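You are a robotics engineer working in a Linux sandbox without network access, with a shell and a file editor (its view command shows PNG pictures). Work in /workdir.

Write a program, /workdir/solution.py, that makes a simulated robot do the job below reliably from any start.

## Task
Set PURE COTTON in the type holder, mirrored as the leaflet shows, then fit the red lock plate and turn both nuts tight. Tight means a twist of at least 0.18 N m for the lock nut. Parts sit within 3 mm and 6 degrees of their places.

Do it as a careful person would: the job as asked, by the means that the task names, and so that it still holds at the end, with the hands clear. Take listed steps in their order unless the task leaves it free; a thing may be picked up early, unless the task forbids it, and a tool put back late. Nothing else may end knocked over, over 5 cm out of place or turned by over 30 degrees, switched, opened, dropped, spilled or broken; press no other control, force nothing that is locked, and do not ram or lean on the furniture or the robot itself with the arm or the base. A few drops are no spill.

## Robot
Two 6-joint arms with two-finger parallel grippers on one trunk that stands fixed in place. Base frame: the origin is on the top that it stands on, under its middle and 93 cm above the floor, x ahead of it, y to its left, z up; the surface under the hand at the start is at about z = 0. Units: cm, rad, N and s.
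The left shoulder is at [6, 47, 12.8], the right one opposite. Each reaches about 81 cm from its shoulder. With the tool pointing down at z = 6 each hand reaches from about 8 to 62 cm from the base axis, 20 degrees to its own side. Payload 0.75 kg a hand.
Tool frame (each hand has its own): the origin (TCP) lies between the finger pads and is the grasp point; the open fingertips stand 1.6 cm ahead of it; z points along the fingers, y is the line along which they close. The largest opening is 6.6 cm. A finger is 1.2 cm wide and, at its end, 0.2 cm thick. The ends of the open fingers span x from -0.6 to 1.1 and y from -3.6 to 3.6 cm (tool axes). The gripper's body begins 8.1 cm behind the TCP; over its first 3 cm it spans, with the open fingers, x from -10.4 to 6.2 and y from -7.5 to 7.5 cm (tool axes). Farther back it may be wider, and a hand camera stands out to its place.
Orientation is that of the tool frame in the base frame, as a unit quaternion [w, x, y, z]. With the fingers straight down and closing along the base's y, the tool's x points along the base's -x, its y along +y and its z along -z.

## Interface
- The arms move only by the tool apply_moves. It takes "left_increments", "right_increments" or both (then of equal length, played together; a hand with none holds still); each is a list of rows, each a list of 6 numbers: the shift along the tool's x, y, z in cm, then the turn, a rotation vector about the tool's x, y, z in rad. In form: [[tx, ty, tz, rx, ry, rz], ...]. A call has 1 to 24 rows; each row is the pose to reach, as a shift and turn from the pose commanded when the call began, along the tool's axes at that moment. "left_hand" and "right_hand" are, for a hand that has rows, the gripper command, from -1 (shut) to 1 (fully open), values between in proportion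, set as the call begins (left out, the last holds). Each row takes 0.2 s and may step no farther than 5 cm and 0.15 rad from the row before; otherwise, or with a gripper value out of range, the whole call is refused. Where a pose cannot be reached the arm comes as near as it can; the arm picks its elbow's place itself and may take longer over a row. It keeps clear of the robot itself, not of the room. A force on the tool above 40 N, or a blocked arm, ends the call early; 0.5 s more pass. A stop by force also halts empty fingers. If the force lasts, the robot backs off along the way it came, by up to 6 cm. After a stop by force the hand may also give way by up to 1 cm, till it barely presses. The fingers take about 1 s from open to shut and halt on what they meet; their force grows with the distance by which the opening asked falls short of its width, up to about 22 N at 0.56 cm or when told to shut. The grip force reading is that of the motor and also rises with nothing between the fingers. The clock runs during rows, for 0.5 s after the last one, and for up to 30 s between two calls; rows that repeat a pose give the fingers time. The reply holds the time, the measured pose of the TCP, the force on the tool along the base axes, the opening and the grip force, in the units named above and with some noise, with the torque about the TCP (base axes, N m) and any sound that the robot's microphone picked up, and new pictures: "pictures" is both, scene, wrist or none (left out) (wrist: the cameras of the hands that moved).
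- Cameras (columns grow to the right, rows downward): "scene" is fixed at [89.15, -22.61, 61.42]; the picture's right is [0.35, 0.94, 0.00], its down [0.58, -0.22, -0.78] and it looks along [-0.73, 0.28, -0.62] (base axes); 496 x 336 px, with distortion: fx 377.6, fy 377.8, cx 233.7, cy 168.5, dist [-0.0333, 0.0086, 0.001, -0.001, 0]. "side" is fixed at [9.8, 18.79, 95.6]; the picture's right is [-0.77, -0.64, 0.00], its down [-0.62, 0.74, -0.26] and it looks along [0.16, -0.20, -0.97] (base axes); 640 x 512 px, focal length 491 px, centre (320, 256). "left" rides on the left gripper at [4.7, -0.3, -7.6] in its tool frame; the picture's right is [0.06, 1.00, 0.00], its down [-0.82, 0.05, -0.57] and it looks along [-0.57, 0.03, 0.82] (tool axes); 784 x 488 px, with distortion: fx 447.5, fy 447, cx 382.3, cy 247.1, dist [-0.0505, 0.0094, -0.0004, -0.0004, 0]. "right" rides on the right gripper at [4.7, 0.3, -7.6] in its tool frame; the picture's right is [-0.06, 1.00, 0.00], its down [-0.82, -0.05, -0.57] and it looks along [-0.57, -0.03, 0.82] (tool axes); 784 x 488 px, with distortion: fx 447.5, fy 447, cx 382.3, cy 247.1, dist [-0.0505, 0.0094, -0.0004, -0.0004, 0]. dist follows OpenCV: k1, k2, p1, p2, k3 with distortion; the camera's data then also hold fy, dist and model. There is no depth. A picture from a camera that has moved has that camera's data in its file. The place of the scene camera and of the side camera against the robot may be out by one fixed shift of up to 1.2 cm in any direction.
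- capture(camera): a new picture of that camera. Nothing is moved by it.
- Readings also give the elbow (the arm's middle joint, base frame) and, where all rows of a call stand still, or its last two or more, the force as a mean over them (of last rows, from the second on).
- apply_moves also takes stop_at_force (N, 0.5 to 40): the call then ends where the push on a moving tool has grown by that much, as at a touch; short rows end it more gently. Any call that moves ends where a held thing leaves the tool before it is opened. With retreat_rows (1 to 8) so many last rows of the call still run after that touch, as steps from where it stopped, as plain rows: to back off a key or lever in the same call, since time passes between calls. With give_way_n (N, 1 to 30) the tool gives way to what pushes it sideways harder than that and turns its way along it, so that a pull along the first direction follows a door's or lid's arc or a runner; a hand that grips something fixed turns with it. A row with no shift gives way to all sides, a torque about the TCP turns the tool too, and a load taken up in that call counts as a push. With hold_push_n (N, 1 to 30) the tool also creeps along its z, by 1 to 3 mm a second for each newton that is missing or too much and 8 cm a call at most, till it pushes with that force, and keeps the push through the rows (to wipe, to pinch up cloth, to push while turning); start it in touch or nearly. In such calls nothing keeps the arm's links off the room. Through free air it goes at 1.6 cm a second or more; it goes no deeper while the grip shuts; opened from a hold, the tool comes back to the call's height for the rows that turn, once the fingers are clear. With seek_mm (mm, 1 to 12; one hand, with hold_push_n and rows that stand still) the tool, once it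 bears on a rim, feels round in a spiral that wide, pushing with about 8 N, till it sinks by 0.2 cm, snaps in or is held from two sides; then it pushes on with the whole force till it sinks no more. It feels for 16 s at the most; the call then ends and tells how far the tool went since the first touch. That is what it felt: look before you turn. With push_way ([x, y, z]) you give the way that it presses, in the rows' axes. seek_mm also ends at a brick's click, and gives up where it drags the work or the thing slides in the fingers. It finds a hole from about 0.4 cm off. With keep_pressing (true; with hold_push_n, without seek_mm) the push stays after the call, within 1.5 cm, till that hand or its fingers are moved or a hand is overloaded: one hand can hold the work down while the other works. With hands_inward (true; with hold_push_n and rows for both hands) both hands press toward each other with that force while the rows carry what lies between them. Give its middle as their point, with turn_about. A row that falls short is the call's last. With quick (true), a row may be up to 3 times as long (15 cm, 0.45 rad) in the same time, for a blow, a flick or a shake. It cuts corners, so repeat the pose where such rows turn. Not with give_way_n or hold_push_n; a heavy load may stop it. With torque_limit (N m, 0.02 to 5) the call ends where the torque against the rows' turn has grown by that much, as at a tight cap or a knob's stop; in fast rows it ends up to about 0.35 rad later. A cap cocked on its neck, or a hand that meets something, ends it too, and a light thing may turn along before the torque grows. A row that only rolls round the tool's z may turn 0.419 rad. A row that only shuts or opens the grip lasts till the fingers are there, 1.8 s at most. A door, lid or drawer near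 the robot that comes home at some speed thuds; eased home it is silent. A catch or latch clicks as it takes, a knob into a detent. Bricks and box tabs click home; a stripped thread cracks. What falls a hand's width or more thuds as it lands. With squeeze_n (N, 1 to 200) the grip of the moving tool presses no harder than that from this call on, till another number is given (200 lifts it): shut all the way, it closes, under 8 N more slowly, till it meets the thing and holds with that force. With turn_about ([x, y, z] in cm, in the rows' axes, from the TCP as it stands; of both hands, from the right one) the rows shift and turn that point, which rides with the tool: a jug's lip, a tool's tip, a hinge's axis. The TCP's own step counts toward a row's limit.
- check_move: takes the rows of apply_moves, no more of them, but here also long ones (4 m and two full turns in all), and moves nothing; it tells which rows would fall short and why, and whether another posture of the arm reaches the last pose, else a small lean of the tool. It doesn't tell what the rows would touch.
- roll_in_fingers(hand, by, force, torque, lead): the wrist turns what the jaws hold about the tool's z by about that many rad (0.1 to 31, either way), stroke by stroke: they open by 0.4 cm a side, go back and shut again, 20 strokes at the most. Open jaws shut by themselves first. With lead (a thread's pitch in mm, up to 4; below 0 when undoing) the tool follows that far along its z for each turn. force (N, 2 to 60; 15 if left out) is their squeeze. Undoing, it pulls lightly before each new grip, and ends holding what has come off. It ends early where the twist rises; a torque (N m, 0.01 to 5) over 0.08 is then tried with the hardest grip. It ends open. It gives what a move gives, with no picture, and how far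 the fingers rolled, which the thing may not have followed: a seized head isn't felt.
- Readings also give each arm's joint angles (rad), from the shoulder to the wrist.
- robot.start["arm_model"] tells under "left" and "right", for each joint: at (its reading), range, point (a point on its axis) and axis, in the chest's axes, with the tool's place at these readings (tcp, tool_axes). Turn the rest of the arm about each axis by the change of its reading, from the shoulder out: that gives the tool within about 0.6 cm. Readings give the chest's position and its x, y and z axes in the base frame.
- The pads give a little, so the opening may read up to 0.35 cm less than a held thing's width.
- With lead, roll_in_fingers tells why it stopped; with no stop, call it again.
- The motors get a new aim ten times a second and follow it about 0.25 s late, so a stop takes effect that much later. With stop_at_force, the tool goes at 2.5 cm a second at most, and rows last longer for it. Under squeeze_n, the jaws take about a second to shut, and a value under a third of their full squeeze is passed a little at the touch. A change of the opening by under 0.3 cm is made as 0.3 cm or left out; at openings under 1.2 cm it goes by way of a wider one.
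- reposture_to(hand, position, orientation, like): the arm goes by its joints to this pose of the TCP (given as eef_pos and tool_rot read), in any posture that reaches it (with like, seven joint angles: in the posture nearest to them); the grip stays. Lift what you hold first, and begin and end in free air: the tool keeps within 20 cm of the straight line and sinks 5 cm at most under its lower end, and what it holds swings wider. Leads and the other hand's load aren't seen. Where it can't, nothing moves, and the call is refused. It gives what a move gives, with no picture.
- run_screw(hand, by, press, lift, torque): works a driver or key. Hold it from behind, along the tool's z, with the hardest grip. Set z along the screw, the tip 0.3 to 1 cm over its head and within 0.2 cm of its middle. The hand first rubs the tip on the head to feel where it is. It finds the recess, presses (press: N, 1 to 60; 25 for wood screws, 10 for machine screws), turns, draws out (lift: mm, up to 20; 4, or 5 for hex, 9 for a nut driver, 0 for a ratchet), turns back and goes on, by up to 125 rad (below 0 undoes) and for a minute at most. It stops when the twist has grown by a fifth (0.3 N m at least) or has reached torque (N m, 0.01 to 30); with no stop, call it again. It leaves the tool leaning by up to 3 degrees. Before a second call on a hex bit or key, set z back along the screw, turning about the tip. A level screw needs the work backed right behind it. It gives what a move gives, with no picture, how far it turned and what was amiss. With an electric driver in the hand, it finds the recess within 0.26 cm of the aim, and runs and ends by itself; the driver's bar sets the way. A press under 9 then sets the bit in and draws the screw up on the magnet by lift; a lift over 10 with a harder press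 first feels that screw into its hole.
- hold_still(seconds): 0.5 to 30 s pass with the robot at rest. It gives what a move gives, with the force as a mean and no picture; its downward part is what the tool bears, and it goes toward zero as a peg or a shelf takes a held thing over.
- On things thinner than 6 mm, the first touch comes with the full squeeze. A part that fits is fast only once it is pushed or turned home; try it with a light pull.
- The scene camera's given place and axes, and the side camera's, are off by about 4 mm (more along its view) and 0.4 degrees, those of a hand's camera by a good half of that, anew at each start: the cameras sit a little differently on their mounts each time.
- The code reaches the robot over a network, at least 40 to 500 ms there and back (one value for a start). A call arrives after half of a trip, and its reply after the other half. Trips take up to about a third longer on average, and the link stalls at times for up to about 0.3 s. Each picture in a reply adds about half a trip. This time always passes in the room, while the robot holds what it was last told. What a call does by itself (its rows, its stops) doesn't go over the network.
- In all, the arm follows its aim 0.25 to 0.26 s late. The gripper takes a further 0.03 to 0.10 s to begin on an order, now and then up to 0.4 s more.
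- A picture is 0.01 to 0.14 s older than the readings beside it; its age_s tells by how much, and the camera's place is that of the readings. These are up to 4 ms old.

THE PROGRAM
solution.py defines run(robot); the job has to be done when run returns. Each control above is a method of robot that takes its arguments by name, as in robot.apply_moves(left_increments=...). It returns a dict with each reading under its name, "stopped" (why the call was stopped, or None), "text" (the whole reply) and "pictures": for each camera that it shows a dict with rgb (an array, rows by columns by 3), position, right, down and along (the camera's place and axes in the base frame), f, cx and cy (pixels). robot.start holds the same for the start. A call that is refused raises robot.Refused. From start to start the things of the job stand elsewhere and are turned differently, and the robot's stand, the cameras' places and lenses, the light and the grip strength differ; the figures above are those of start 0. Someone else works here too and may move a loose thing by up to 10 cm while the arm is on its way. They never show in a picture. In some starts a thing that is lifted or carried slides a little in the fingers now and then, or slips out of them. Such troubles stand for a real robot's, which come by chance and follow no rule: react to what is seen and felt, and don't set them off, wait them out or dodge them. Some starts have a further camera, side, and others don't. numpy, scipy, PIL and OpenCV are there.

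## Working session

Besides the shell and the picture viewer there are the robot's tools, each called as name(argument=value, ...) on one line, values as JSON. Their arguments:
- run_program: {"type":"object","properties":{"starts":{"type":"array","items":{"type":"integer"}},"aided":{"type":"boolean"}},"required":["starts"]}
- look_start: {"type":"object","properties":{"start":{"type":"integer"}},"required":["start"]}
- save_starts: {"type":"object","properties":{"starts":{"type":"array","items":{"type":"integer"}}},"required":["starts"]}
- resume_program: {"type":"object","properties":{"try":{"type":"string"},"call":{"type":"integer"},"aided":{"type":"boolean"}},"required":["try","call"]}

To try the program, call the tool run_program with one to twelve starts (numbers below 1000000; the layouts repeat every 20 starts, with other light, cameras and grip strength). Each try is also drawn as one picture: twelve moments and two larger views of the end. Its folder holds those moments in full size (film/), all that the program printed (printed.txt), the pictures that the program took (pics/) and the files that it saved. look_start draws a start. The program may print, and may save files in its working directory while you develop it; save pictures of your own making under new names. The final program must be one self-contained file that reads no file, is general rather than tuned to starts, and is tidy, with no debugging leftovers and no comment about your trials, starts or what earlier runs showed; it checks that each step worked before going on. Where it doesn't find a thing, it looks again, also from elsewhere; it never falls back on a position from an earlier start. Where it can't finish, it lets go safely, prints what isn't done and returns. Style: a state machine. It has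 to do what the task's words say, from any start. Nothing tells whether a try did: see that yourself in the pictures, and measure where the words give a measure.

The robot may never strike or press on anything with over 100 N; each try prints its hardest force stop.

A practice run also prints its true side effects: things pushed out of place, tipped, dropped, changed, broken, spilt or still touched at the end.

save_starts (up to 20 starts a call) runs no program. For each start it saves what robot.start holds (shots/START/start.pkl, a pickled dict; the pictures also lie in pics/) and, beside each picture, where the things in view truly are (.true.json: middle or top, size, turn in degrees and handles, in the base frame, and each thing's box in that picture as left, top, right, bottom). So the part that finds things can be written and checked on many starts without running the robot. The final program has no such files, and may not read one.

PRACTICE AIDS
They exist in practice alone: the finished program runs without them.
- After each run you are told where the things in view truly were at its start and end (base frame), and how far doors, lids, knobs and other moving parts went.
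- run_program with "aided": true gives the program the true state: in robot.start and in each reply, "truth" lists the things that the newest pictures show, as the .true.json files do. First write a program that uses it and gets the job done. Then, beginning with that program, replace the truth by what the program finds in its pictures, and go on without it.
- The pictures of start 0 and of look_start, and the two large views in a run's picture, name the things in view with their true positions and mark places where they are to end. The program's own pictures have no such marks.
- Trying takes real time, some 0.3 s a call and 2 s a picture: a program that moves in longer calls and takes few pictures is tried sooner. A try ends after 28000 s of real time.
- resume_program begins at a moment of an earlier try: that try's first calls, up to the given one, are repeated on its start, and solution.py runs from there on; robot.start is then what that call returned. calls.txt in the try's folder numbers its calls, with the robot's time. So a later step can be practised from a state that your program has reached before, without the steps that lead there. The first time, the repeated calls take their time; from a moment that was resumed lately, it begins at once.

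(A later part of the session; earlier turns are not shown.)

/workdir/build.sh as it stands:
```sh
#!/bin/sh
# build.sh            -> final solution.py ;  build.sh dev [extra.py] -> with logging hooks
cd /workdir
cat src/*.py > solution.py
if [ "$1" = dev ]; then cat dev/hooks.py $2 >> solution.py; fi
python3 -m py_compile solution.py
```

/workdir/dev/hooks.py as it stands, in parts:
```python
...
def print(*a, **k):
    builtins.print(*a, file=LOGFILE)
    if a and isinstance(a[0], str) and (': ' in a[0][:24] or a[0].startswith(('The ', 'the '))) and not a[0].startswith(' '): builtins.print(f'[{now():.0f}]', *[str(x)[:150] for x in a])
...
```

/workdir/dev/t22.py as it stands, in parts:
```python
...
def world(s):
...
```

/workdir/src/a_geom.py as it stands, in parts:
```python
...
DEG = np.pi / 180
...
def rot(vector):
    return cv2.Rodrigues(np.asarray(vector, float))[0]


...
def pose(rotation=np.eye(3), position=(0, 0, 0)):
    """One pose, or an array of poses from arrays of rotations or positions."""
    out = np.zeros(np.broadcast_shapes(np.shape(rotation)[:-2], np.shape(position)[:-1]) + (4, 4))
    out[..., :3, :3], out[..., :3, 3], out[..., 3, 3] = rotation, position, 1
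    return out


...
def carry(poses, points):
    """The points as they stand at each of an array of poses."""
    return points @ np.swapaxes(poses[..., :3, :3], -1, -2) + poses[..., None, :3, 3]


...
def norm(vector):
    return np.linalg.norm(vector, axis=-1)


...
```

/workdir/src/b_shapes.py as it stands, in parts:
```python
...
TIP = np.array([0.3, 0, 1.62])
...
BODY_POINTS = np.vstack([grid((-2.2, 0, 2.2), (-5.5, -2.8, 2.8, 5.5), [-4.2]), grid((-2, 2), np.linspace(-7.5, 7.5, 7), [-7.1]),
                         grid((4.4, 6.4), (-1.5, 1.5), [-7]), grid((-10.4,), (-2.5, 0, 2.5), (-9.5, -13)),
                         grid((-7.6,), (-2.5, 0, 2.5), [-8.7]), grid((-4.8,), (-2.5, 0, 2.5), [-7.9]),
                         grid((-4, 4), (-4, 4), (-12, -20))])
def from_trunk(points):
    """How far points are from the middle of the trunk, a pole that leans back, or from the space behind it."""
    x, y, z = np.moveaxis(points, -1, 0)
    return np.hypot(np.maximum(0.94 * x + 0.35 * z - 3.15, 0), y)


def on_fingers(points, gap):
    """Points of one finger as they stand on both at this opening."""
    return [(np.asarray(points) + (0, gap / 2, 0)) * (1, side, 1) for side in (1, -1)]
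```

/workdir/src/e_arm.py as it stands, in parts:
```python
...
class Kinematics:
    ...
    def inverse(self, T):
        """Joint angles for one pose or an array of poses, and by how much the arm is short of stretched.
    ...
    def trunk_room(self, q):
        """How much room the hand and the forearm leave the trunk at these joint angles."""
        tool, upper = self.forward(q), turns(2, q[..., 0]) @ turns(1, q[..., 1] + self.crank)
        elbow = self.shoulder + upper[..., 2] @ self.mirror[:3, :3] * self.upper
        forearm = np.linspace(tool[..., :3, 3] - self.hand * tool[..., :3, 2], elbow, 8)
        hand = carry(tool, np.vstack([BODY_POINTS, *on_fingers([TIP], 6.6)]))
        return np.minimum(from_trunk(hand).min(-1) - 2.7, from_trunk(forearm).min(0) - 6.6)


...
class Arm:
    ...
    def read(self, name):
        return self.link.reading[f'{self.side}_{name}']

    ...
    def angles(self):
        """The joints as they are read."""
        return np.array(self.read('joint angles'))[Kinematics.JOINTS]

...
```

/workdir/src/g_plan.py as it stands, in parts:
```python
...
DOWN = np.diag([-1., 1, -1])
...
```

```bash
cd /workdir && cat src/i_job.py
```

```text
# ---------------------------------------------------------------- the state machine

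class Job(Skills):
    """Each state does one step and returns the next state."""
    NUT_OPENING = 4.8
    TIGHT = 0.24  # N m as the wrist reads it: 0.18 on the nut, and the wrist's own friction

    def __init__(self, robot):
        super().__init__(robot)
        self.tries = collections.Counter()
        self.plan = self.doubtful = self.unseen = self.nut = self.stroke = None
        self.survey_views, self.checked = [], False
        self.hitches = Trouble, robot.Refused, ValueError, cv2.error  # the last two come of a useless picture

    def run(self):
        state = self.prepare
        while state:
            try:
                state = state()
            except self.hitches as trouble:
                print(f'{state.__name__}: {trouble}')
                self.bench.holder_known &= not isinstance(trouble, HolderLost)
                state = self.recover if self.may('recover', 30) else None
        self.finish()

    def may(self, what, limit):
        self.tries[what] += 1
        return self.tries[what] <= limit

    # Getting to know the bench

    def prepare(self):
        """Find the hand cameras' mounts and the mat, and get one arm out of the way."""
        pictures = self.link.robot.start['pictures']
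        for arm in self.arms:
            arm.calibrate_mount(pictures[arm.side])
        mat = find_mat([View(picture) for picture in pictures.values()])
        self.bench = Bench(shift(35, 0, 0) if mat is None else mat, self.calibration)
        self.park(self.arms[1])
        return self.find_holder

    def find_holder(self):
        """Look for the holder from above, and tell its two ends apart."""
        if not self.may('find holder', 10):
            return None
        bench, calibration = self.bench, self.calibration
        for n, (x, y) in enumerate([(-4, -1), (3, 0), (-7, -9), (-7, 9), (7, -9), (7, 9)], self.tries['find holder'] - 1):
            target = apply(bench.mat, (x, y, MAT_TOP))
            bearing = self.bearing_of(target) - n % 3 * 0.7
            rough = find_holder(self.look_at(target, 33, bearing, 15 * DEG), bench.mat)
            if rough is not None:
                view = self.look_at(rough[:3, 3], 28, bearing + wrap(yaw_of(rough) + np.pi / 2 * n - bearing, np.pi), 25 * DEG)
                rough = find_holder(view, bench.mat)
            if rough is not None:
                cover = [self.see_load(view)] if self.arm.load else []
                matches = []
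                for turn in (0, np.pi):
                    calibration.put_holder(rough @ pose(rot(Z * turn)), 1.2)
                    matches.append(self.match_holder(view, cover, by_ends=True))
                worse, best = sorted(matches, key=lambda match: match.score)
                calibration.put_holder(best.holder, 3)
                if best.score > worse.score + 0.1 and self.learn(view, best):
                    bench.holder_known = True
                    return self.choose
        return self.find_holder

    def calibrate(self):
        """Learn the working arm's errors from pictures of the holder from several sides."""
        centre, good = self.bench.holder[:3, 3] + Z, 0
        for bearing, slant, distance in ((0, 40, 21), (70, 30, 22), (130, 40, 19), (-60, 45, 19), (-125, 28, 22), (30, 20, 25), (180, 35, 22)):
            view = self.look_at(centre, distance, self.bearing_of(centre) + bearing * DEG, slant * DEG)
            good += self.learn(view, self.match_holder(view, by_ends=True))
            if good == 5:
                break
        if good < 4:
            raise HolderLost('the holder was not seen often enough')
        self.arm.calibrated = True
        return self.choose

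    def begin_survey(self):
        """Mark the ground on which parts are to be looked for, more of it each time."""
        if not self.may('survey', 8):
            return None
        bench = self.bench
        spots = apply(bench.mat, grid(np.arange(-27.5, 19, 2), np.arange(-26, 35, 2), [2.5]))
        near = beyond_mat(bench.mat, spots) < 3.3 + 3 * (self.tries['survey'] - 1)
        self.unseen, self.survey_views = spots[near & (Terrain(bench.mat, []).over(spots, 0.5) > 0)], []
        bench.forget()
        if self.tries['survey'] % 3 == 0:
            bench.foreign = []
        return self.check_holder if bench.set_parts() else self.choose

    def survey(self):
        """Take pictures with the working arm of as much of the unseen ground as it can see well."""
        arm, bench = self.arm, self.bench
        rounds = self.tries['survey']
        targets = apply(bench.mat, grid(np.linspace(-15, 15, 5), np.linspace(-21, 21, 6), [2.5])) + (rounds - 1) % 3
        tools, rays = viewpoints(arm, bench.terrain(), targets, 28 - 3 * ((rounds - 1) % 2))
        tools = tools[angle_between(rays, -Z) < 28 * DEG]
        shows = arm.would_show(tools, self.unseen)
        last = all(other.surveyed == rounds or other is arm for other in self.arms)
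        while True:
            best = (shows.sum(1) / (6 + arm.effort(tools))).argmax()
            if shows[best].sum() < (1 if last else 14):
                break
            self.travel(tools[best], opening=arm.FULL_GAP)
            self.survey_views.append(arm.look())
            self.unseen, shows = self.unseen[~shows[best]], shows[:, ~shows[best]]
        arm.surveyed = rounds
        if not last:
            self.use(next(other for other in self.arms if other is not arm))
            return self.choose
        for view in self.survey_views:
            view.pose = view.camera_model(self.calibration.mean)
        mat = find_mat(self.survey_views)
        bench.mat = bench.mat if mat is None else mat
        for view in self.survey_views:
            bench.observe(view)
        self.unseen, self.survey_views = None, []
        return self.choose

    def inspect(self):
        """Look from several sides at something that does not lie as parts usually do, till it is clear."""
        bench, vague = self.bench, self.doubtful
        outward, taken, views, middles = bench.outward(vague.centre), [], [], []
        others = bench.set_parts() + [other for other in bench.parts if other.sure]
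        bench.parts.remove(vague)
        bench.foreign.append(vague)
        score, part = 0, None
        for turn, slant in ((30, 25), (-100, 45), (150, 45), (-160, 40), (80, 40)):
            bearing = np.arctan2(-outward[1], -outward[0]) + (turn + 40 * self.tries['survey'] - 40) * DEG
            view = self.look_at(vague.centre, 21 if vague.kind is PLATE else 17, bearing, slant * DEG, self.arms, taken)
            seen = min(find_parts(view, bench.mat, others), key=lambda seen: apart(view, vague, seen), default=None)
            taken.append(view)
            if seen is None or apart(view, vague, seen) > 2.6:
                if len(taken) > len(views) + 1:
                    break
                continue
            if seen.sure and not bench.on_holder(seen):
                score, part = 1, seen
                break
            views.append(view)
            middles.append(view.project(seen.centre))
            if len(views) > 1:
                score, part = identify(views, vague.kind, meeting_point(views, middles, np.ones(len(views))))
                part, clear = part and levelled(part), True
                if part and not part.kind.fitting:
                    part, clear = read_block(part, views, outward)
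                if part and clear and score > 0.74 or len(views) > 2 and score < 0.45:
                    break
        if not views:
            bench.foreign.remove(vague)
            for view in taken:
                bench.observe(view)
        elif part and score > (0.6 if beyond_mat(bench.mat, part.centre) < 2 else 0.72):
            bench.foreign.remove(vague)
            place = bench.place_of(part)
            if place:
                place.filled = True
            else:
                bench.add(part)
        return self.choose

    # Deciding

    def choose(self):
        """Decide what has to be done next."""
        bench, places = self.bench, self.bench.open_places()
        if not self.may('step', 200):
            return None
        if not bench.holder_known:
            return self.find_holder
        if self.arm.load:
            return self.choose_for_load
        if not self.arm.calibrated:
            return self.calibrate
        if self.unseen is not None:
            return self.survey
        if not self.tries['survey']:
            return self.begin_survey
        self.nut = next((place for place in bench.places if place.kind is NUT and place.filled and not place.tight), None)
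        if not self.checked and (self.nut or not places or places[0].kind is PLATE):
            return self.check_holder
        if self.nut:
            return self.reach_nut
        return self.choose_part if places else None

    def choose_part(self):
        """Plan for a part that is needed now; failing that, find out more or make room."""
        bench, places = self.bench, self.bench.open_places()
        strays = [part for part in bench.parts if bench.on_holder(part)]
        known = [part for part in strays or bench.parts if part.sure]
        wanted = [part for part in known if strays or any(part.kind is place.kind for place in places)]
        lying = [part for part in known if not part.upright and part.kind not in (PLATE, NUT) and places[0].kind in TYPES.values()]
        self.plan = self.plan_for(wanted) or self.plan_for(lying)
        if self.plan:
            return self.approach
        unsure = [part for part in strays or bench.parts if not part.sure and (strays or (part.kind is PLATE) == (places[0].kind is PLATE))]
        if unsure and not wanted:
            self.doubtful = min(unsure, key=lambda part: beyond_mat(bench.mat, part.centre))
            return self.inspect
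        for part in wanted + lying:
            for other in sorted(bench.parts, key=lambda other: norm(other.centre - part.centre))[1:]:
                if norm(other.centre - part.centre) < 4 + other.kind.size.max():
                    self.doubtful, self.plan = other, self.plan_for([other] * other.sure, [])
                    if self.plan or not other.sure:
                        return self.approach if other.sure else self.inspect
            self.plan = plan_push(bench, self.arms, part)
            if self.plan:
                return self.approach
        return self.begin_survey

    def plan_for(self, parts, places=None, arms=None):
        """The best plan that takes one of these parts to an open place, or else brings it nearer to that."""
        bench = self.bench
        places = bench.open_places() if places is None else places
        grips = [[grip._replace(cost=grip.cost + 4 * (grip.arm is not self.arm)) for grip in grips_of(bench, arms or self.arms, part)]
                 for part in parts]
        plans = [plan_fit(bench, some, place) for part, some in zip(parts, grips) for place in places if place.kind is part.kind]
        if not any(plans):
            plans = [plan_put(bench, self.arms, some) for some in grips]
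        return min(filter(None, plans), key=lambda plan: plan.cost, default=None)

    def choose_for_load(self):
        """After a hitch, try the same place once more, and else put the part down."""
        bench, plan = self.bench, self.plan
        grips = [plan.grip._replace(hold=self.arm.load.pose)]
        again = plan.place in bench.open_places() and self.may((plan.place, self.tries['pick']), 2)
        self.plan = (again and plan_fit(bench, grips, plan.place)) or plan_put(bench, self.arms, grips, anyhow=True)
        if not self.plan:
            self.plan = plan
            return None
        return self.set_part if self.plan.place else self.put_aside

    # Moving a part

    def approach(self):
        """Hover over the part, look at it from close by and plan again with what is seen."""
        bench, grip = self.bench, self.plan.grip
        self.use(grip.arm)
        hover = grip.part.pose @ grip.tool @ APPROACH
        self.travel(hover, self.arm.FULL_GAP)
        view = self.arm.look()
        bench.observe(view)
        part = bench.confirm(view, grip.part)
        places = [self.plan.place] if self.plan.place else []
        plan = part and (self.plan_for([part], places, [self.arm]) or not grip.opening and plan_push(bench, [self.arm], part))
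        if not plan:
            return self.choose
        self.plan = plan
        change = pose_to_twist(inv(hover) @ part.pose @ plan.grip.tool @ APPROACH)
        near = norm(change[:3]) < 1.6 and norm(change[3:]) < 25 * DEG
        return self.go_down if near or not self.may(('approach', self.tries['step']), 2) else self.approach

    def go_down(self):
        """Lower the fingers round the part, or beside it."""
        arm, grip = self.arm, self.plan.grip
        tool = grip.part.pose @ grip.tool
        if norm(rotvec(arm.tool[:3, :3].T @ tool[:3, :3])) > 25 * DEG:
            self.travel(tool @ APPROACH)
        arm.nudge(tool @ shift(0, 0, -2.8), 1., opening=grip.opening)
        self.steer(tool @ shift(0, 0, -2.1), (0.15, 0.15, 0.5), 2)
        if (abs(self.steer(tool, (0.15, 0.15, 0.25), 5)) > (0.4, 0.4, 0.55)).any():
            self.bench.doubt(grip.part)
            raise Trouble('the fingers do not get down to the part')
        return self.pick if grip.opening else self.push

    def pick(self):
        """Take hold, check the opening and lift."""
        arm, grip = self.arm, self.plan.grip
        part = grip.part
        self.tries['pick'] += 1
        arm.grip(0, rows=4)
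        if abs(arm.gap + 0.08 - np.ptp(part.kind.hull @ grip.hold[1, :3])) > (0.33 if part.upright else 0.55):
            self.bench.doubt(part)
            raise Trouble('the part was not gripped')
        self.bench.parts.remove(part)
        arm.load = Part(part.kind, grip.hold.copy())
        arm.lift(Z * 4)
        return self.set_part if self.plan.place else self.put_aside

    def push(self):
        """Slide the part along with the shut fingers, and see where it has come to."""
        arm, part = self.arm, self.plan.grip.part
        tool, way = part.pose @ self.plan.grip.tool, (self.plan.spot - part.pose)[:3, 3]
        for length in np.linspace(0, norm(way) + 0.8, 5)[1:]:
            self.steer(shift(*unit(way) * length) @ tool, 0.3, 2)
        part.pose = self.plan.spot
        self.bench.add(part)
        arm.lift(tool[:3, :3] @ APPROACH[:3, 3] - 0.5 * unit(way))
        arm.grip(arm.FULL_GAP)
        self.bench.observe(arm.look())
        return self.choose

    def put_aside(self):
        """Put the part down on the mat, and see how it has come to rest."""
        arm, bench, plan = self.arm, self.bench, self.plan
        tool = plan.spot @ inv(plan.grip.hold)
        self.travel(shift(0, 0, 3.5) @ tool)
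        self.see_load(arm.look())
        tool[2, 3] += MAT_TOP + 0.03 - apply(tool, arm.load.hull)[:, 2].min()
        self.steer(shift(0, 0, 0.8) @ tool, 0.4, 2)
        self.steer(tool, (0.4, 0.4, 0.15), 3)
        part = levelled(arm.carried, 40 * DEG)
        part.pose[2, 3] += MAT_TOP - part.hull[:, 2].min()
        self.let_go(min(plan.grip.opening + 0.6, arm.FULL_GAP), tool[:3, :3] @ APPROACH[:3, 3])
        bench.add(part)
        if not part.upright:
            bench.doubt(part)
        bench.observe(arm.look())
        return self.choose

    def set_part(self):
        """Lower the part onto the studs, or between the rails a little aside and slide it up to the row."""
        arm, place, spot = self.arm, self.plan.place, self.plan.spot
        holder = self.bench.holder
        aside = 0.5 * (place.kind not in (PLATE, NUT))

        def goal(x, z):
            tool = holder @ shift(x, 0, z) @ spot @ inv(arm.load.pose)
            if not arm.can_reach(tool, 0.1):
                raise Trouble(f'the place of the {place.kind.name} is out of reach')
            return tool

        def height():
            return (inv(holder) @ arm.carried.pose - spot)[2, 3]

        def entered():
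            return height() < place.entry - 0.25

        self.travel(goal(aside, place.entry + 3))
        holder = self.sight()
        self.steer(goal(aside, place.entry + 1.1), (0.2, 0.2, 0.4), 2)
        holder = self.sight()
        fine = 0.2 if aside else 0.07, 0.06, 0.25
        self.steer(goal(aside, place.entry + 0.3), fine, 5)
        for _ in range(4 if aside else 2):
            arm.nudge(goal(aside, max(place.entry - 0.5, height() - 0.9)), 0.4)
            if entered():
                break
            self.steer(goal(aside, height()), fine, 2)
        if not entered() and not aside:
            arm.feel()
            holder = self.sight()
        if not entered():
            raise Trouble(f'the {place.kind.name} does not go in')
        if aside:
            self.steer(goal(aside, 0.22), (0.4, 0.2, 0.2), 2)
            self.steer(goal(-0.05, 0.22), (0.09, 0.2, 0.3), 3)
        self.steer(goal(-0.05 * bool(aside), place.depth), (0.12, 0.2, 0.2), 2)
        holder = self.sight()
        if height() > place.entry - 0.22:
            raise Trouble(f'the {place.kind.name} has not gone in')
        return self.release

    def release(self):
        """Let the part go in its place, and see that it sits there."""
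        place = self.plan.place
        self.let_go(self.arm.gap + (0.5 if place.kind is PLATE else 1.6), Z * 4.5)
        place.filled, place.spot, self.checked = True, self.plan.spot, place.kind is NUT
        self.arm.grip(self.arm.FULL_GAP)
        view = self.arm.look()
        self.verify(view, self.see_holder(view), place)
        return self.choose

    def verify(self, view, holder, place):
        """See that a part sits in its place. If two pictures deny it, it and those after it are loose again."""
        for again in (False, True):
            if again:
                point = apply(holder @ place.spot, place.kind.middle)
                view = self.look_at(point, 16, yaw_of(holder) - np.sign(place.spot[1, 3]) * np.pi / 2, 35 * DEG, earlier=[view])
                holder = self.see_holder(view)
            body, off = self.see_place(view, holder, place)
            if body.score > 0.45 and (abs(off) < place.tolerance).all():
                return
        print(f'the {place.kind.name} does not sit in its place')
        self.bench.unfill(place, Part(place.kind, body.pose, body.score > 0.6))

    def check_holder(self):
        """Look over everything that has been set, before the plate goes on and at the end."""
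        bench = self.bench
        views = []
        for x in (-3, 3):
            point = apply(bench.holder, (x, 0, 3))
            views.append(self.look_at(point, 21, self.bearing_of(point), 10 * DEG))
            holder = self.see_holder(views[-1])
            for place in bench.places:
                if place.filled and (place.spot[0, 3] < 0) == (x < 0) and views[-1].sees(views[-1].project(apply(holder @ place.spot, place.kind.hull))).mean() > 0.8:
                    self.verify(views[-1], holder, place)
        self.checked = True
        return self.choose

    # Turning a nut

    def reach_nut(self):
        """Bring the open fingers down beside the nut, with the wrist wound back."""
        foot = (self.bench.holder @ self.nut.spot)[:3, 3] + Z * 0.5
        cost, tools, arm = min(((*self.over_nut(arm, foot), arm) for arm in self.arms), key=lambda o: o[0] + 0.01 * (o[2] is not self.arm))
        if tools is None:
            raise Trouble('the nut is out of reach')
        self.use(arm)
        self.stroke = arm.hand_of * arm.joints_for(tools[[0, -1]])[:, 5]
        self.travel(tools[0] @ shift(0, 0, -3.5), self.NUT_OPENING)
        self.centre_on_nut(1.9, 0.3)
        return self.start_thread

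    def centre_on_nut(self, height, within):
        """Bring the tips of the open fingers round the nut, so high over the plate."""
        view = self.arm.look()
        seat = self.see_holder(view) @ self.nut.spot
        body = max((fitted(view, NUT, seat @ shift(0, 0, z), (0.3, 0.3, 0.15, 0.02, 0.02, 0), (9, 5, 3, 2)) for z in (0, 0.3, 0.6)),
                   key=lambda body: body.score)
        if body.score < 0.45 or norm((body.pose - seat)[:2, 3]) > 0.6:
            self.checked = False
            if not self.may(('miss', self.nut), 1):
                self.bench.unfill(self.nut, Part(NUT, body.pose, sure=False))
            raise Trouble('the nut is not on its stud')
        target = pose(self.arm.tool[:3, :3], (*body.pose[:2, 3], seat[2, 3] + height)) @ shift(0, 0, -TIP[2])
        within = np.array([within, within, 0.22])
        if (abs(self.steer(target, within, 5)) > within + 0.3).any():
            raise Trouble('the fingers do not come round the nut')

    def grip_nut(self, roll):
        """Wind the open hand to a roll, centre it on the nut and shut."""
        arm = self.arm
        arm.roll(roll - arm.rolled, 0.4)
        self.centre_on_nut(0.6, 0.1)
        arm.grip(0, rows=4)
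        if not 2.05 < arm.gap < 2.65:
            raise Trouble('the nut was not gripped')

    def start_thread(self):
        """The first stroke bears down a little, or the arm's wandering could lift the nut off its stud."""
        return self.run_nut_down(press=1.1)

    def run_nut_down(self, press=0.):
        """One long stroke, which ends early where the nut meets the plate."""
        arm = self.arm
        if not self.may(('stroke', self.nut), 30):
            return None
        self.grip_nut(self.stroke[0])
        if press:
            arm.aim_higher(-press)
        stopped = arm.roll(self.stroke[1] - self.stroke[0], 0.27, torque_limit=0.08)
        seated = stopped or arm.twist > self.TIGHT
        if press and not stopped:
            arm.aim_higher(press)
        arm.grip(self.NUT_OPENING)
        return self.tighten_nut if seated else self.run_nut_down

    def tighten_nut(self):
        """Short strokes till the nut withstands the twist. How well the pads hold changes from grip to grip."""
        arm, twists = self.arm, []
        roll = np.clip(arm.rolled - 0.4, self.stroke[0], self.stroke[1] - 0.9)
        while len(twists) < 6 and max(twists, default=0) < self.TIGHT + 0.06:
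            self.grip_nut(roll + 0.15 * (len(twists) % 3))
            arm.roll(0.41, 0.41)
            twists.append(arm.twist)
            arm.grip(self.NUT_OPENING)
            if len(twists) > 1 and max(twists) < 0.13:
                return self.run_nut_down
        self.nut.tight, self.checked = max(twists) > self.TIGHT, False
        if not self.nut.tight and self.may(('tighten', self.nut), 3):
            return self.tighten_nut
        arm.lift(Z * 5)
        return self.choose if self.nut.tight else None

    # Hitches and the end

    def recover(self):
        """Get the hand free. A part that has left the fingers is looked for again."""
        arm = self.arm
        lost = arm.load
        arm.load = None
        arm.grip(None)
        if lost and arm.gap > 1.2:
            arm.load = lost
        else:
            arm.grip(min(max(arm.gap, 2.2) + 1.5, arm.FULL_GAP))
        if self.bench.terrain().headroom(arm.tool, arm.gap, arm.load) < 3 and self.may(('lift', self.tries['step']), 2):
            arm.lift(Z * 4.5)
        return self.begin_survey if lost and not arm.load else self.choose

    def finish(self):
        """Put down what is still held, take the hands away and tell what is not done."""
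        for step in (self.put_down, lambda: self.park(self.arm)):
            try:
                step()
            except self.hitches as trouble:
                print(f'finish: {trouble}')
        undone = [f'the {p.kind.name} is not ' + ('tight' if p.filled else 'in its place')
                  for p in self.bench.places if not p.filled or p.kind is NUT and not p.tight]
        print('Not done: ' + '; '.join(undone) + '.' if undone else 'The type is set, the plate is fitted and both nuts are tight.')

    def put_down(self):
        arm = self.arm
        if arm.load:
            self.plan = plan_put(self.bench, self.arms, [self.plan.grip], anyhow=True)
            if self.plan:
                self.put_aside()
        elif self.bench.terrain().headroom(arm.tool, arm.gap) < 2:
            self.let_go(max(arm.gap, self.NUT_OPENING), Z * 5)


def run(robot):
    Job(robot).run()
```

```bash
cd /workdir && cat src/a_geom.py src/b_shapes.py; cat dev/t73.py; cat dev/t76.py
```

```text
"""Set PURE COTTON in the type holder, fit the lock plate and tighten both nuts.

Lengths are in cm and angles in rad. A pose is a 4x4 matrix. The arms' readings are corrected by a
model that is fitted to pictures of the holder; every grasp and every fit is guided by the hand's camera.
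"""
import collections
import itertools

import cv2
import numpy as np
from scipy.ndimage import binary_fill_holes
from scipy.spatial.transform import Rotation

X, Y, Z = np.eye(3)
DEG = np.pi / 180


# ---------------------------------------------------------------- geometry

def rot(vector):
    return cv2.Rodrigues(np.asarray(vector, float))[0]


def rotvec(matrix):
    return Rotation.from_matrix(matrix).as_rotvec()


def pose(rotation=np.eye(3), position=(0, 0, 0)):
    """One pose, or an array of poses from arrays of rotations or positions."""
    out = np.zeros(np.broadcast_shapes(np.shape(rotation)[:-2], np.shape(position)[:-1]) + (4, 4))
    out[..., :3, :3], out[..., :3, 3], out[..., 3, 3] = rotation, position, 1
    return out


def shift(x, y, z):
    return pose(position=(x, y, z))


def flat_pose(x, y, z, yaw):
    return pose(rot(Z * yaw), (x, y, z))


def inv(T):
    return np.linalg.inv(T)


def apply(T, points):
    return np.asarray(points, float) @ T[:3, :3].T + T[:3, 3]


def carry(poses, points):
    """The points as they stand at each of an array of poses."""
    return points @ np.swapaxes(poses[..., :3, :3], -1, -2) + poses[..., None, :3, 3]


def twist_to_pose(twist):
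    return pose(rot(twist[3:]), twist[:3])


def pose_to_twist(T):
    return np.r_[T[:3, 3], rotvec(T[:3, :3])]


def yaw_of(T):
    return np.arctan2(T[1, 0], T[0, 0])


def tilt_of(T):
    return np.arccos(np.clip(T[2, 2], -1, 1))


def unit(vector):
    return vector / (np.linalg.norm(vector, axis=-1, keepdims=True) + 1e-12)


def norm(vector):
    return np.linalg.norm(vector, axis=-1)


def wrap(angle, period=2 * np.pi):
    return (angle + period / 2) % period - period / 2


def angle_between(a, b):
    return np.arccos(np.clip((unit(a) * unit(b)).sum(-1), -1, 1))


def turn_between(a, b):
    """The shortest rotation that takes direction a to direction b."""
    axis = np.cross(a, b)
    return rot(unit(axis) * np.arctan2(norm(axis), np.dot(a, b)))


def corners(low, high):
    return grid(*zip(low, high))


def grid(*steps):
    return np.array(list(itertools.product(*steps)), float)


def box_distance(points, low, high):
    """Signed distance of points from an axis-aligned box."""
    d = np.maximum(np.asarray(low) - points, points - np.asarray(high))
    return norm(np.maximum(d, 0)) + np.minimum(d.max(-1), 0)


# ---------------------------------------------------------------- the parts and the hand

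class Shape:
    """Edge points with their directions, solid boxes that hide them, and upright round posts."""

    def __init__(self, lines=(), boxes=(), rings=(), posts=(), cover=None, spacing=0.25):
        self.boxes, self.posts = list(boxes), list(posts)
        self.cover = self.boxes if cover is None else cover
        points, tangents = [np.zeros((0, 3))], [np.zeros((0, 3))]
        for a, b in lines:
            a, b = np.array(a, float), np.array(b, float)
            count = max(1, int(round(norm(b - a) / spacing)))
            points.append(a + np.outer((np.arange(count) + 0.7) / (count + 0.4), b - a))
            tangents.append(np.tile(unit(b - a), (count, 1)))
        for centre, radius, count in rings:
            angles = np.arange(count) * 2 * np.pi / count
            points.append(centre + radius * np.c_[np.cos(angles), np.sin(angles), 0 * angles])
            tangents.append(np.c_[-np.sin(angles), np.cos(angles), 0 * angles])
        self.points, self.tangents = np.vstack(points), np.vstack(tangents)

    def outline(self, eye):
        points, tangents = [self.points], [self.tangents]
        for x, y, radius, low, high in self.posts:
            to_eye = (eye - (x, y, 0)) * (1, 1, 0)
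            if norm(to_eye) > 1.3 * radius:
                angle = np.arccos(radius / norm(to_eye))
                for side in (-1, 1):
                    foot = (x, y, 0) + rot(Z * side * angle) @ unit(to_eye) * radius
                    points.append(foot + np.outer(np.linspace(low, high, 6), Z))
                    tangents.append(np.tile(Z, (6, 1)))
        return np.vstack(points), np.vstack(tangents)


def box_lines(low, high):
    points = corners(low, high)
    return [(a, b) for a, b in itertools.combinations(points, 2) if (a != b).sum() == 1]


def holder_shape(whole, wall=1.96, wall_back=-8.8, outer=4.49):
    """The holder with all its edges, or only with the crosswise ones, which tell its ends apart."""
    length, width = HOLDER_SIZE / 2
    lines = [((x, -outer, wall), (x, outer, wall)) for x in (wall_back, WALL_X)]
    lines += [((RAIL_END, -1.06, z), (RAIL_END, 1.06, z)) for z in (FLOOR, RAIL)]
    boxes = [((-length, -width, 0), (length, width, FLOOR)), ((wall_back, -outer, 0), (WALL_X, outer, wall)),
             ((WALL_X, -1.06, 0), (RAIL_END, 1.06, RAIL)),
             ((WALL_X, 3.45, 0), (RAIL_END, outer, RAIL)), ((WALL_X, -outer, 0), (RAIL_END, -3.45, RAIL))]
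    for s in (1, -1):
        lines += [((s * length, -width, z), (s * length, width, z)) for z in (0, FLOOR)]
        lines += [((-length, s * width, z), (length, s * width, z)) for z in (0, FLOOR)]
        lines += [((WALL_X, s * y, z), (RAIL_END, s * y, z))
                  for y, z in ((outer, RAIL), (3.455, RAIL), (1.06, RAIL), (3.41, FLOOR), (1.1, FLOOR))]
        lines += [((RAIL_END, s * y, FLOOR), (RAIL_END, s * y, RAIL)) for y in (3.45, 1.06)]
        lines += [((RAIL_END, s * 3.45, z), (RAIL_END, s * outer, z)) for z in (FLOOR, RAIL)]
        lines += [((WALL_X, s * 1.1, FLOOR), (WALL_X, s * 3.41, FLOOR))]
    lines = [(a, b) for a, b in lines if whole or a[0] == b[0]]
    return Shape(lines, boxes, posts=[(STUD_X, s * STUD_Y, 0.285, FLOOR + 0.5, 2.9) for s in (1, -1)], spacing=0.35)


def arc(x, y, half_width, half_height, first, last):
    angles = np.linspace(first, last, 25) * DEG
    return list(zip(x + half_width * np.cos(angles), y + half_height * np.sin(angles)))


def glyph_picture(strokes, per_cm):
    """A type's face, 3 cm square with y running down the rows: 1 on the raised strokes, 0 elsewhere."""
    picture = np.zeros((300, 300), np.uint8)
    for line in strokes:
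        line = np.array(line, float)
        side = unit(np.gradient(line, axis=0))[:, ::-1] * (0.145, -0.145)
        for quad in np.stack([line[:-1] + side[:-1], line[1:] + side[1:], line[1:] - side[1:], line[:-1] - side[:-1]], 1):
            cv2.fillConvexPoly(picture, np.int32(np.round(quad * 1600 + 149.5 * 16)), 1, cv2.LINE_8, 4)
    picture[:60] = picture[240:] = 0
    return cv2.resize(picture.astype(np.float32), (3 * per_cm,) * 2, interpolation=cv2.INTER_AREA)


class Kind:
    """What is known about one sort of part. Its frame lies in the middle of its foot.

    It looks the same after a turn by `period`, and nearly so after one by any of `alike` degrees. The
    fingers may close along any of `closings`, but only along the first `fitting` of them to put it in its
    place; their tips go `depth` beyond its middle.
    """

    def __init__(self, name, size, shape, hull, closings, fitting=1, depth=0., period=2 * np.pi, alike=()):
        self.name, self.size, self.shape, self.hull = name, np.array(size), shape, hull
        self.closings, self.fitting, self.depth, self.period = closings, fitting, depth, period
        self.middle = self.size * (0, 0, 0.5)
        self.turns = [pose(rot(Z * angle)) for angle in np.arange(0, 2 * np.pi - 0.01, period)]
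        self.alike = [pose(rot(Z * angle * DEG)) for angle in alike]


def block_kind(size):
    """A type whose face has not been seen."""
    low, high = np.multiply(size, (-0.5, -0.5, 0)), np.multiply(size, (0.5, 0.5, 1))
    return Kind('type', size, Shape(box_lines(low, high), [(low, high)], spacing=0.2), corners(low, high), [X, Y, Z], 0)


def type_kind(name, width, strokes, period=2 * np.pi, alike=()):
    low, high = (-width / 2, -TYPE_BODY / 2, 0), (width / 2, TYPE_BODY / 2, TYPE_SHOULDER)
    lines, hull = box_lines(low, high), [corners(low, high)]
    for contour in cv2.findContours(glyph_picture(strokes, 100).astype(np.uint8), cv2.RETR_LIST, cv2.CHAIN_APPROX_NONE)[0]:
        points = (cv2.approxPolyDP(contour, 1.5, True)[:, 0] - 149.5) / 100
        points = np.c_[points, np.full(len(points), TYPE_HEIGHT)]
        lines += [(a, b) for a, b in zip(points, np.roll(points, 1, 0)) if norm(a - b) > 0.1]
        hull.append(points)
    shape = Shape(lines, [(low, high)], spacing=0.2)
    kind = Kind(name, (width, TYPE_BODY, TYPE_HEIGHT), shape, np.vstack(hull), [Y, X, Z], period=period, alike=alike)
    kind.glyph = glyph_picture(strokes, 40)
    return kind


def plate_kind(half_width=2.45, half_length=4.5, height=0.9, pad=2.75):
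    box = (-half_width, -half_length, 0), (half_width, half_length, height)
    lines = box_lines(*box) + [((-pad, s * 1.25, 0.85), (-pad, s * 3.25, 0.85)) for s in (1, -1)]
    holes = [((PLATE_HOLE_X, s * STUD_Y, height), 0.36, 16) for s in (1, -1)]
    size = 2 * half_width, 2 * half_length, height
    return Kind('lock plate', size, Shape(lines, [box], holes), corners(*box), [X], depth=0.1, alike=[180])


def nut_kind(collar, radius=1.24, height=1.3, collar_height=0.33):
    """A knurled nut that stands on a narrower collar."""
    body, foot = ([((-x, -y, low), (x, y, height)) for x, y in arc(0, 0, r - 0.04, r - 0.04, 0, 90)[2::4]]
                  for r, low in ((radius, collar_height), (collar, 0)))
    rings = [(Z * z, r, count) for z, r, count in ((height, 0.37, 16), (height, radius - 0.03, 40), (collar_height, radius, 40),
                                                   (collar_height - 0.02, collar, 28), (0, collar, 28), (0, 0.37, 16))]
    shape = Shape([], body + foot[1::3], rings, [(0, 0, radius, collar_height + 0.1, height - 0.25)], body)
    hull = np.array([(x, y, z) for r, z in ((collar, 0), (radius, collar_height), (radius, height - 0.04)) for x, y in arc(0, 0, r, r, 0, 360)])
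    closings = [rot(Z * angle * DEG) @ X for angle in range(0, 180, 20)]
    return Kind('lock nut', (2.5, 2.5, height), shape, hull, closings, len(closings), 0.25, 30 * DEG)


MAT_TOP, MAT_SIZE = 1.12, np.array([33., 46.])
TYPE_BODY, TYPE_SHOULDER, TYPE_HEIGHT, PLATE_HOLE_X, COLLAR_RADIUS = 2.2, 2.12, 2.3, 0.9, 0.89

# The holder's x runs from its end wall to its studs; heights count from its underside.
FLOOR, RAIL, WALL_X, RAIL_END, ROW_Y = 1.0, 1.9, -8.0, 3.32, 2.257
STUD_X, STUD_Y, STUD_TOP = 7.16, 2.81, 3.1
HOLDER_SIZE = np.array([17.76, 9.2])
HOLDER, HOLDER_ENDS = holder_shape(True), holder_shape(False)
PLATE, NUT, BLOCK = plate_kind(), nut_kind(COLLAR_RADIUS), block_kind((2.05, 2.05, 2.15))
NUT_COLLAR = Shape(rings=[(0 * Z, COLLAR_RADIUS, 28)])

# The mirrored glyphs, as the middle lines of their strokes.
TYPES = {kind.name: kind for kind in [
    type_kind('diamond', 2.1, [[(-0.355 + d, 0.36 + d), (0.355 + d, -0.36 + d)] for d in (-0.255, -0.085, 0.085, 0.255)], np.pi, [90]),
    type_kind('E', 1.6, [[(0.5, -0.9), (0.5, 0.9)], [(-0.65, 0.75), (0.5, 0.75)], [(-0.52, 0), (0.5, 0)],
                         [(-0.65, -0.75), (0.5, -0.75)]]),
    type_kind('R', 1.8, [[(0.6, -0.9), (0.6, 0.9)], [(0.6, 0.75)] + arc(-0.22, 0.365, 0.385, 0.385, 90, 270) + [(0.6, -0.02)],
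                         [(0.03, -0.05), (-0.68, -1.0)]]),
    type_kind('U', 2.0, [[(-0.69, 0.9)] + arc(0, -0.15, 0.69, 0.6, 180, 360) + [(0.69, 0.9)]]),
    type_kind('P', 1.7, [[(0.55, -0.9), (0.55, 0.9)], [(0.55, 0.75)] + arc(-0.13, 0.33, 0.42, 0.42, 90, 270) + [(0.55, -0.09)]]),
    type_kind('N', 1.9, [[(-0.65, -0.9), (-0.65, 0.9)], [(0.65, -0.9), (0.65, 0.9)], [(-0.63, -0.87), (0.63, 0.87)]], np.pi),
    type_kind('O', 2.0, [arc(0, 0, 0.73, 0.75, -10, 190), arc(0, 0, 0.73, 0.75, 170, 370)], np.pi, range(15, 180, 15)),
    type_kind('T', 1.7, [[(-0.7, 0.75), (0.7, 0.75)], [(0, -0.9), (0, 0.75)]]),
    type_kind('C', 1.8, [arc(-0.06, 0, 0.69, 0.75, -135, 135)])]}

# Each row from the holder's end wall toward the studs, and the side of the holder that it is on.
ROWS = [(['diamond', 'E', 'R', 'U', 'P', 'diamond'], 1), (list('NOTTOC'), -1)]

# In the tool frame. A finger's y is counted outward from its pad.
TIP = np.array([0.3, 0, 1.62])
CAMERA_MOUNT = {'left': twist_to_pose([4.7, -0.3, -7.6, -0.4902, -0.4608, 1.4595]),
                'right': twist_to_pose([4.7, 0.3, -7.6, -0.4685, -0.4977, 1.5744])}
FINGER_EDGES = np.array([[(0.88, 0.31, 1.38), (1.42, 1.43, -1.3)], [(0.55, 0, 1.63), (-0.05, 0, 1.57)],
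                         [(-0.34, 0.04, 1.05), (-2.12, 0.52, -4)]])
FINGER_SOLIDS = [np.array([(0.85, 0, 1.65), (0.85, 0.25, 1.6), (-0.22, 0, 1.6), (1.88, 2.35, -3.5), (1.9, 0.25, -3.5),
                           (-2.3, 0.55, -4.6), (-2.3, 3, -4.6), (1.5, 0.4, -5.5)]),
                 corners((0, 0.7, -6), (2.2, 3.7, -4.05))]
# Points on the fingers, and on the side of the hand's body that faces the work.
FINGER_POINTS = np.array([np.add(tip, t * np.subtract(root, tip)) for t in (0, 0.1, 0.22, 0.4, 0.6, 0.8, 1) for tip, root in [
    ((0.85, 0, 1.62), (1.9, 0.25, -3.5)), ((0.85, 0.25, 1.62), (1.9, 2.35, -3.5)),
    ((-0.25, 0, 1.62), (-2.1, 0.5, -3.5)), ((-0.25, 0.25, 1.62), (-2.1, 2.5, -3.5))]])
BODY_POINTS = np.vstack([grid((-2.2, 0, 2.2), (-5.5, -2.8, 2.8, 5.5), [-4.2]), grid((-2, 2), np.linspace(-7.5, 7.5, 7), [-7.1]),
                         grid((4.4, 6.4), (-1.5, 1.5), [-7]), grid((-10.4,), (-2.5, 0, 2.5), (-9.5, -13)),
                         grid((-7.6,), (-2.5, 0, 2.5), [-8.7]), grid((-4.8,), (-2.5, 0, 2.5), [-7.9]),
                         grid((-4, 4), (-4, 4), (-12, -20))])


def from_trunk(points):
    """How far points are from the middle of the trunk, a pole that leans back, or from the space behind it."""
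    x, y, z = np.moveaxis(points, -1, 0)
    return np.hypot(np.maximum(0.94 * x + 0.35 * z - 3.15, 0), y)


def on_fingers(points, gap):
    """Points of one finger as they stand on both at this opening."""
    return [(np.asarray(points) + (0, gap / 2, 0)) * (1, side, 1) for side in (1, -1)]


import sys
from t22 import *
import exp
# plans on true layouts, with and without the trunk margin; lying parts in any turn
def chain(j,p,place):
    b=j.bench; txt=''
    for step in range(4):
        g=grips_of(b,j.arms,p); plan=plan_fit(b,g,place)
        if plan: return txt+'ok'
        plan=plan_put(b,j.arms,g)
        if not plan: return txt+f'FAIL({len(g)})'+('push' if plan_push(b,j.arms,p) else '')
        txt+=plan.grip.arm.side[0]
        p.pose=plan.spot; levelled(p,.7); p.pose[2,3]+=MAT_TOP-p.hull[:,2].min()
    return txt+'LOOP'
for s in range(20):
    out=[]
    for m in (-99,2.5):
        j=world(s); b=j.bench; o=[]
        for a in j.arms: a.TRUNK_MARGIN=m
        for place in b.places:
            p=next(p for p in b.parts if p.kind is place.kind); c=p.centre.copy()
            if c[0]<21 or not p.upright: o.append(f'{p.kind.name[:2]}({c[0]:.0f},{c[1]:.0f}):'+chain(j,p,place))
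            b.parts.remove(p); place.filled=True
        out.append(o)
    print(s,' '.join(a if a==b_ else a+'=>'+b_.split(':')[1] for a,b_ in zip(*out)),flush=True)
from lib import *
import re
st=load(7); K={s:Kinematics(s,st) for s in('left','right')}
O=pickle.load(open('/workdir/runs/042_start7/probe.pkl','rb')); bad=[]; good=[]
HP=np.vstack([BODY_POINTS,*on_fingers([TIP],6.6)])
for s,W,t in O:
    side=1 if s=='left' else -1; T=K[s].forward(W)
    P=pose(rot(Z*side*-20*DEG)@DOWN,(27,41*side,22)); r=rotvec((inv(P)@T)[:,:3,:3]); jump=np.flatnonzero(norm(np.diff(r,axis=0))>2.5)
    first=jump[0]+1 if len(jump) else 99
    d=norm((carry(T,HP)-K[s].shoulder)[...,:2]).min(-1)
    m=re.search(r'\(row (\d+): ([^;]*);',t); k=int(m.group(1))-1 if m else 24
    good+=[(d[i],W[i,1],W[i,2]) for i in range(k)]
    if m and k<first: bad.append((d[k],W[k,1],W[k,2],'body' in m.group(2)))
bad=np.array(bad); good=np.array(good)
print(np.sort(bad[bad[:,3]==1][:,0])); print(bad[bad[:,3]==0])
for th in(8,10,12,13,14,16): print(th,(good[:,0]<th).mean())
```

```bash
cd /workdir && cat dev/t22.py | head -40; cat > dev/t77.py <<'EOF'
from t22 import *
j=world(7)
for a in j.arms:
    side=np.sign(a.kinematics.shoulder[1]); K=a.kinematics
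    P=pose(rot(Z*side*-20*DEG)@DOWN,(27,41*side,22)); q=K.inverse(P)[0]
    HP=np.vstack([BODY_POINTS,*on_fingers([TIP],6.6)])
    print(a.side,K.shoulder,norm((carry(P,HP)-K.shoulder)[...,:2]).min(-1),K.trunk_room(q), K.trunk_room(a.angles),norm((carry(a.tool,HP)-K.shoulder)[...,:2]).min(-1))
EOF
cd dev && python3 t77.py
```

```text
from exp import *
# offline planner test on true layouts
def world(s):
    st=load(s); robot=type('R',(),{'start':st,'Refused':OSError}); j=Job(robot); T=truth(s)
    m=find_mat([View(p) for p in st['pictures'].values()]); m=shift(32.3,-4.3,0) if m[0,3]<35 else shift(37.5,.5,0)
    j.bench=b=Bench(m,j.calibration); h=T[0]; j.calibration.put_holder(flat_pose(*h['centre'][:2],0,h['yaw']*DEG),.1); b.holder_known=True
    for t in T[1:]:
        k=kind(t['name']); c=np.array(t['centre']); R=rot(Z*t['yaw']*DEG)
        if t['tilt']>3:
            out=unit(np.array([beyond_mat(m,c+d*.1)-beyond_mat(m,c) for d in(X,Y)]+[0]))
            opts=[R@rot(ax*sg*t['tilt']*DEG) for ax in(X,Y) for sg in(1,-1)]; R=max(opts,key=lambda r:r[:,2]@out)
        else: c[2]=MAT_TOP+k.middle[2]
        b.parts.append(Part(k,pose(R,c)@shift(*-k.middle)))
    return j
if __name__=='__main__':
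  for s in range(20):
    j=world(s); b=j.bench; out=[]; t0=time.time()
    for place in b.places:
        p=next(p for p in b.parts if p.kind is place.kind); txt=p.kind.name[:1] if p.kind not in(NUT,PLATE) else p.kind.name[5:]
        for step in range(4):
            g=grips_of(b,j.arms,p); plan=plan_fit(b,g,place)
            if plan: txt+=f":{plan.grip.arm.side[0]}{angle_between((p.pose@plan.grip.tool)[:3,2],-Z)/DEG:.0f}"; break
            plan=plan_put(b,j.arms,g)
            if not plan: txt+=f':FAIL({len(g)})'; break
            txt+=f":put{plan.grip.arm.side[0]}{angle_between((p.pose@plan.grip.tool)[:3,2],-Z)/DEG:.0f}/{angle_between((plan.spot@inv(plan.grip.hold))[:3,2],-Z)/DEG:.0f}"
            p.pose=plan.spot; levelled(p,.7); p.pose[2,3]+=MAT_TOP-p.hull[:,2].min()
        b.parts.remove(p); place.filled=True; out.append(txt)
    print(s,'%.0fs'%(time.time()-t0),' '.join(out))
right [  6.02 -46.99  12.8 ] 15.363523195843085 41.98794334458925 31.41132117709547 35.63977156447235
left [ 6.02 47.01 12.8 ] 15.370317803798471 41.98794334458926 31.480830724921535 38.98490705571481
```

```bash
cd /workdir && python3 - <<'EOF'
p='src/e_arm.py'; s=open(p).read()
old='''        """How much room the hand and the forearm leave the trunk at these joint angles."""
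'''
new='''        """How much room the hand and the forearm leave the trunk and the arm's own base at these joint angles."""
'''
assert old in s; s=s.replace(old,new)
old='''        return np.minimum(from_trunk(hand).min(-1) - 2.7, from_trunk(forearm).min(0) - 6.6)
'''
new='''        return np.minimum.reduce([from_trunk(hand).min(-1) - 2.7, from_trunk(forearm).min(0) - 6.6,
                                  norm((hand - self.shoulder)[..., :2]).min(-1) - 9.5])
'''
assert old in s; s=s.replace(old,new)
open(p,'w').write(s)
EOF
./build.sh && cd dev && time python3 t73.py; cp -r /workdir/src /workdir/backups/src10; rm -rf /workdir/runs/*/pics; df -h /workdir | tail -1
```

```text
0 di(20,21):lok R(52,9):llok C(18,-1):ok
1 R(18,5):rok
2 
3 T(18,-21):rok T(18,24):lok lo(20,6):rok
4 E(24,-26):rrok lo(20,22):lok
5 N(16,-25):ok O(14,6):lok T(18,-16):ok T(18,0):ok
6 P(56,-6):rlok N(18,-17):rok
7 di(18,1):ok E(30,-30):rlok R(14,17):lok P(20,16):ok N(21,-16):ok O(19,11):ok
8 R(18,-1):ok U(13,-12):lok=>rok di(13,-24):rok O(29,-30):rlok C(13,-5):lok=>llok lo(20,-12):ok
9 R(56,12):llok P(19,-9):lok
10 di(17,7):ok T(18,14):ok
11 U(33,-25):rlok N(42,-25):rrok
12 O(19,13):lok
13 di(18,12):ok R(20,-22):ok di(32,-30):rlok T(20,-26):ok
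14 di(19,21):lok R(30,26):lok N(41,-25):rrok
15 E(17,-24):ok T(16,14):ok O(16,8):ok C(14,-12):lok=>rok
16 N(19,-17):rok
17 U(33,-25):rlok P(26,26):lok T(39,-25):rlok
18 R(19,19):lok P(19,-1):rok
19 U(20,-9):ok P(20,8):ok O(13,4):rrok T(16,15):ok O(20,-16):ok C(20,3):ok
/dev/vda        252G  3.7G   78G   5% /
real	1m5.674s
user	1m3.288s
sys	0m2.920s
```

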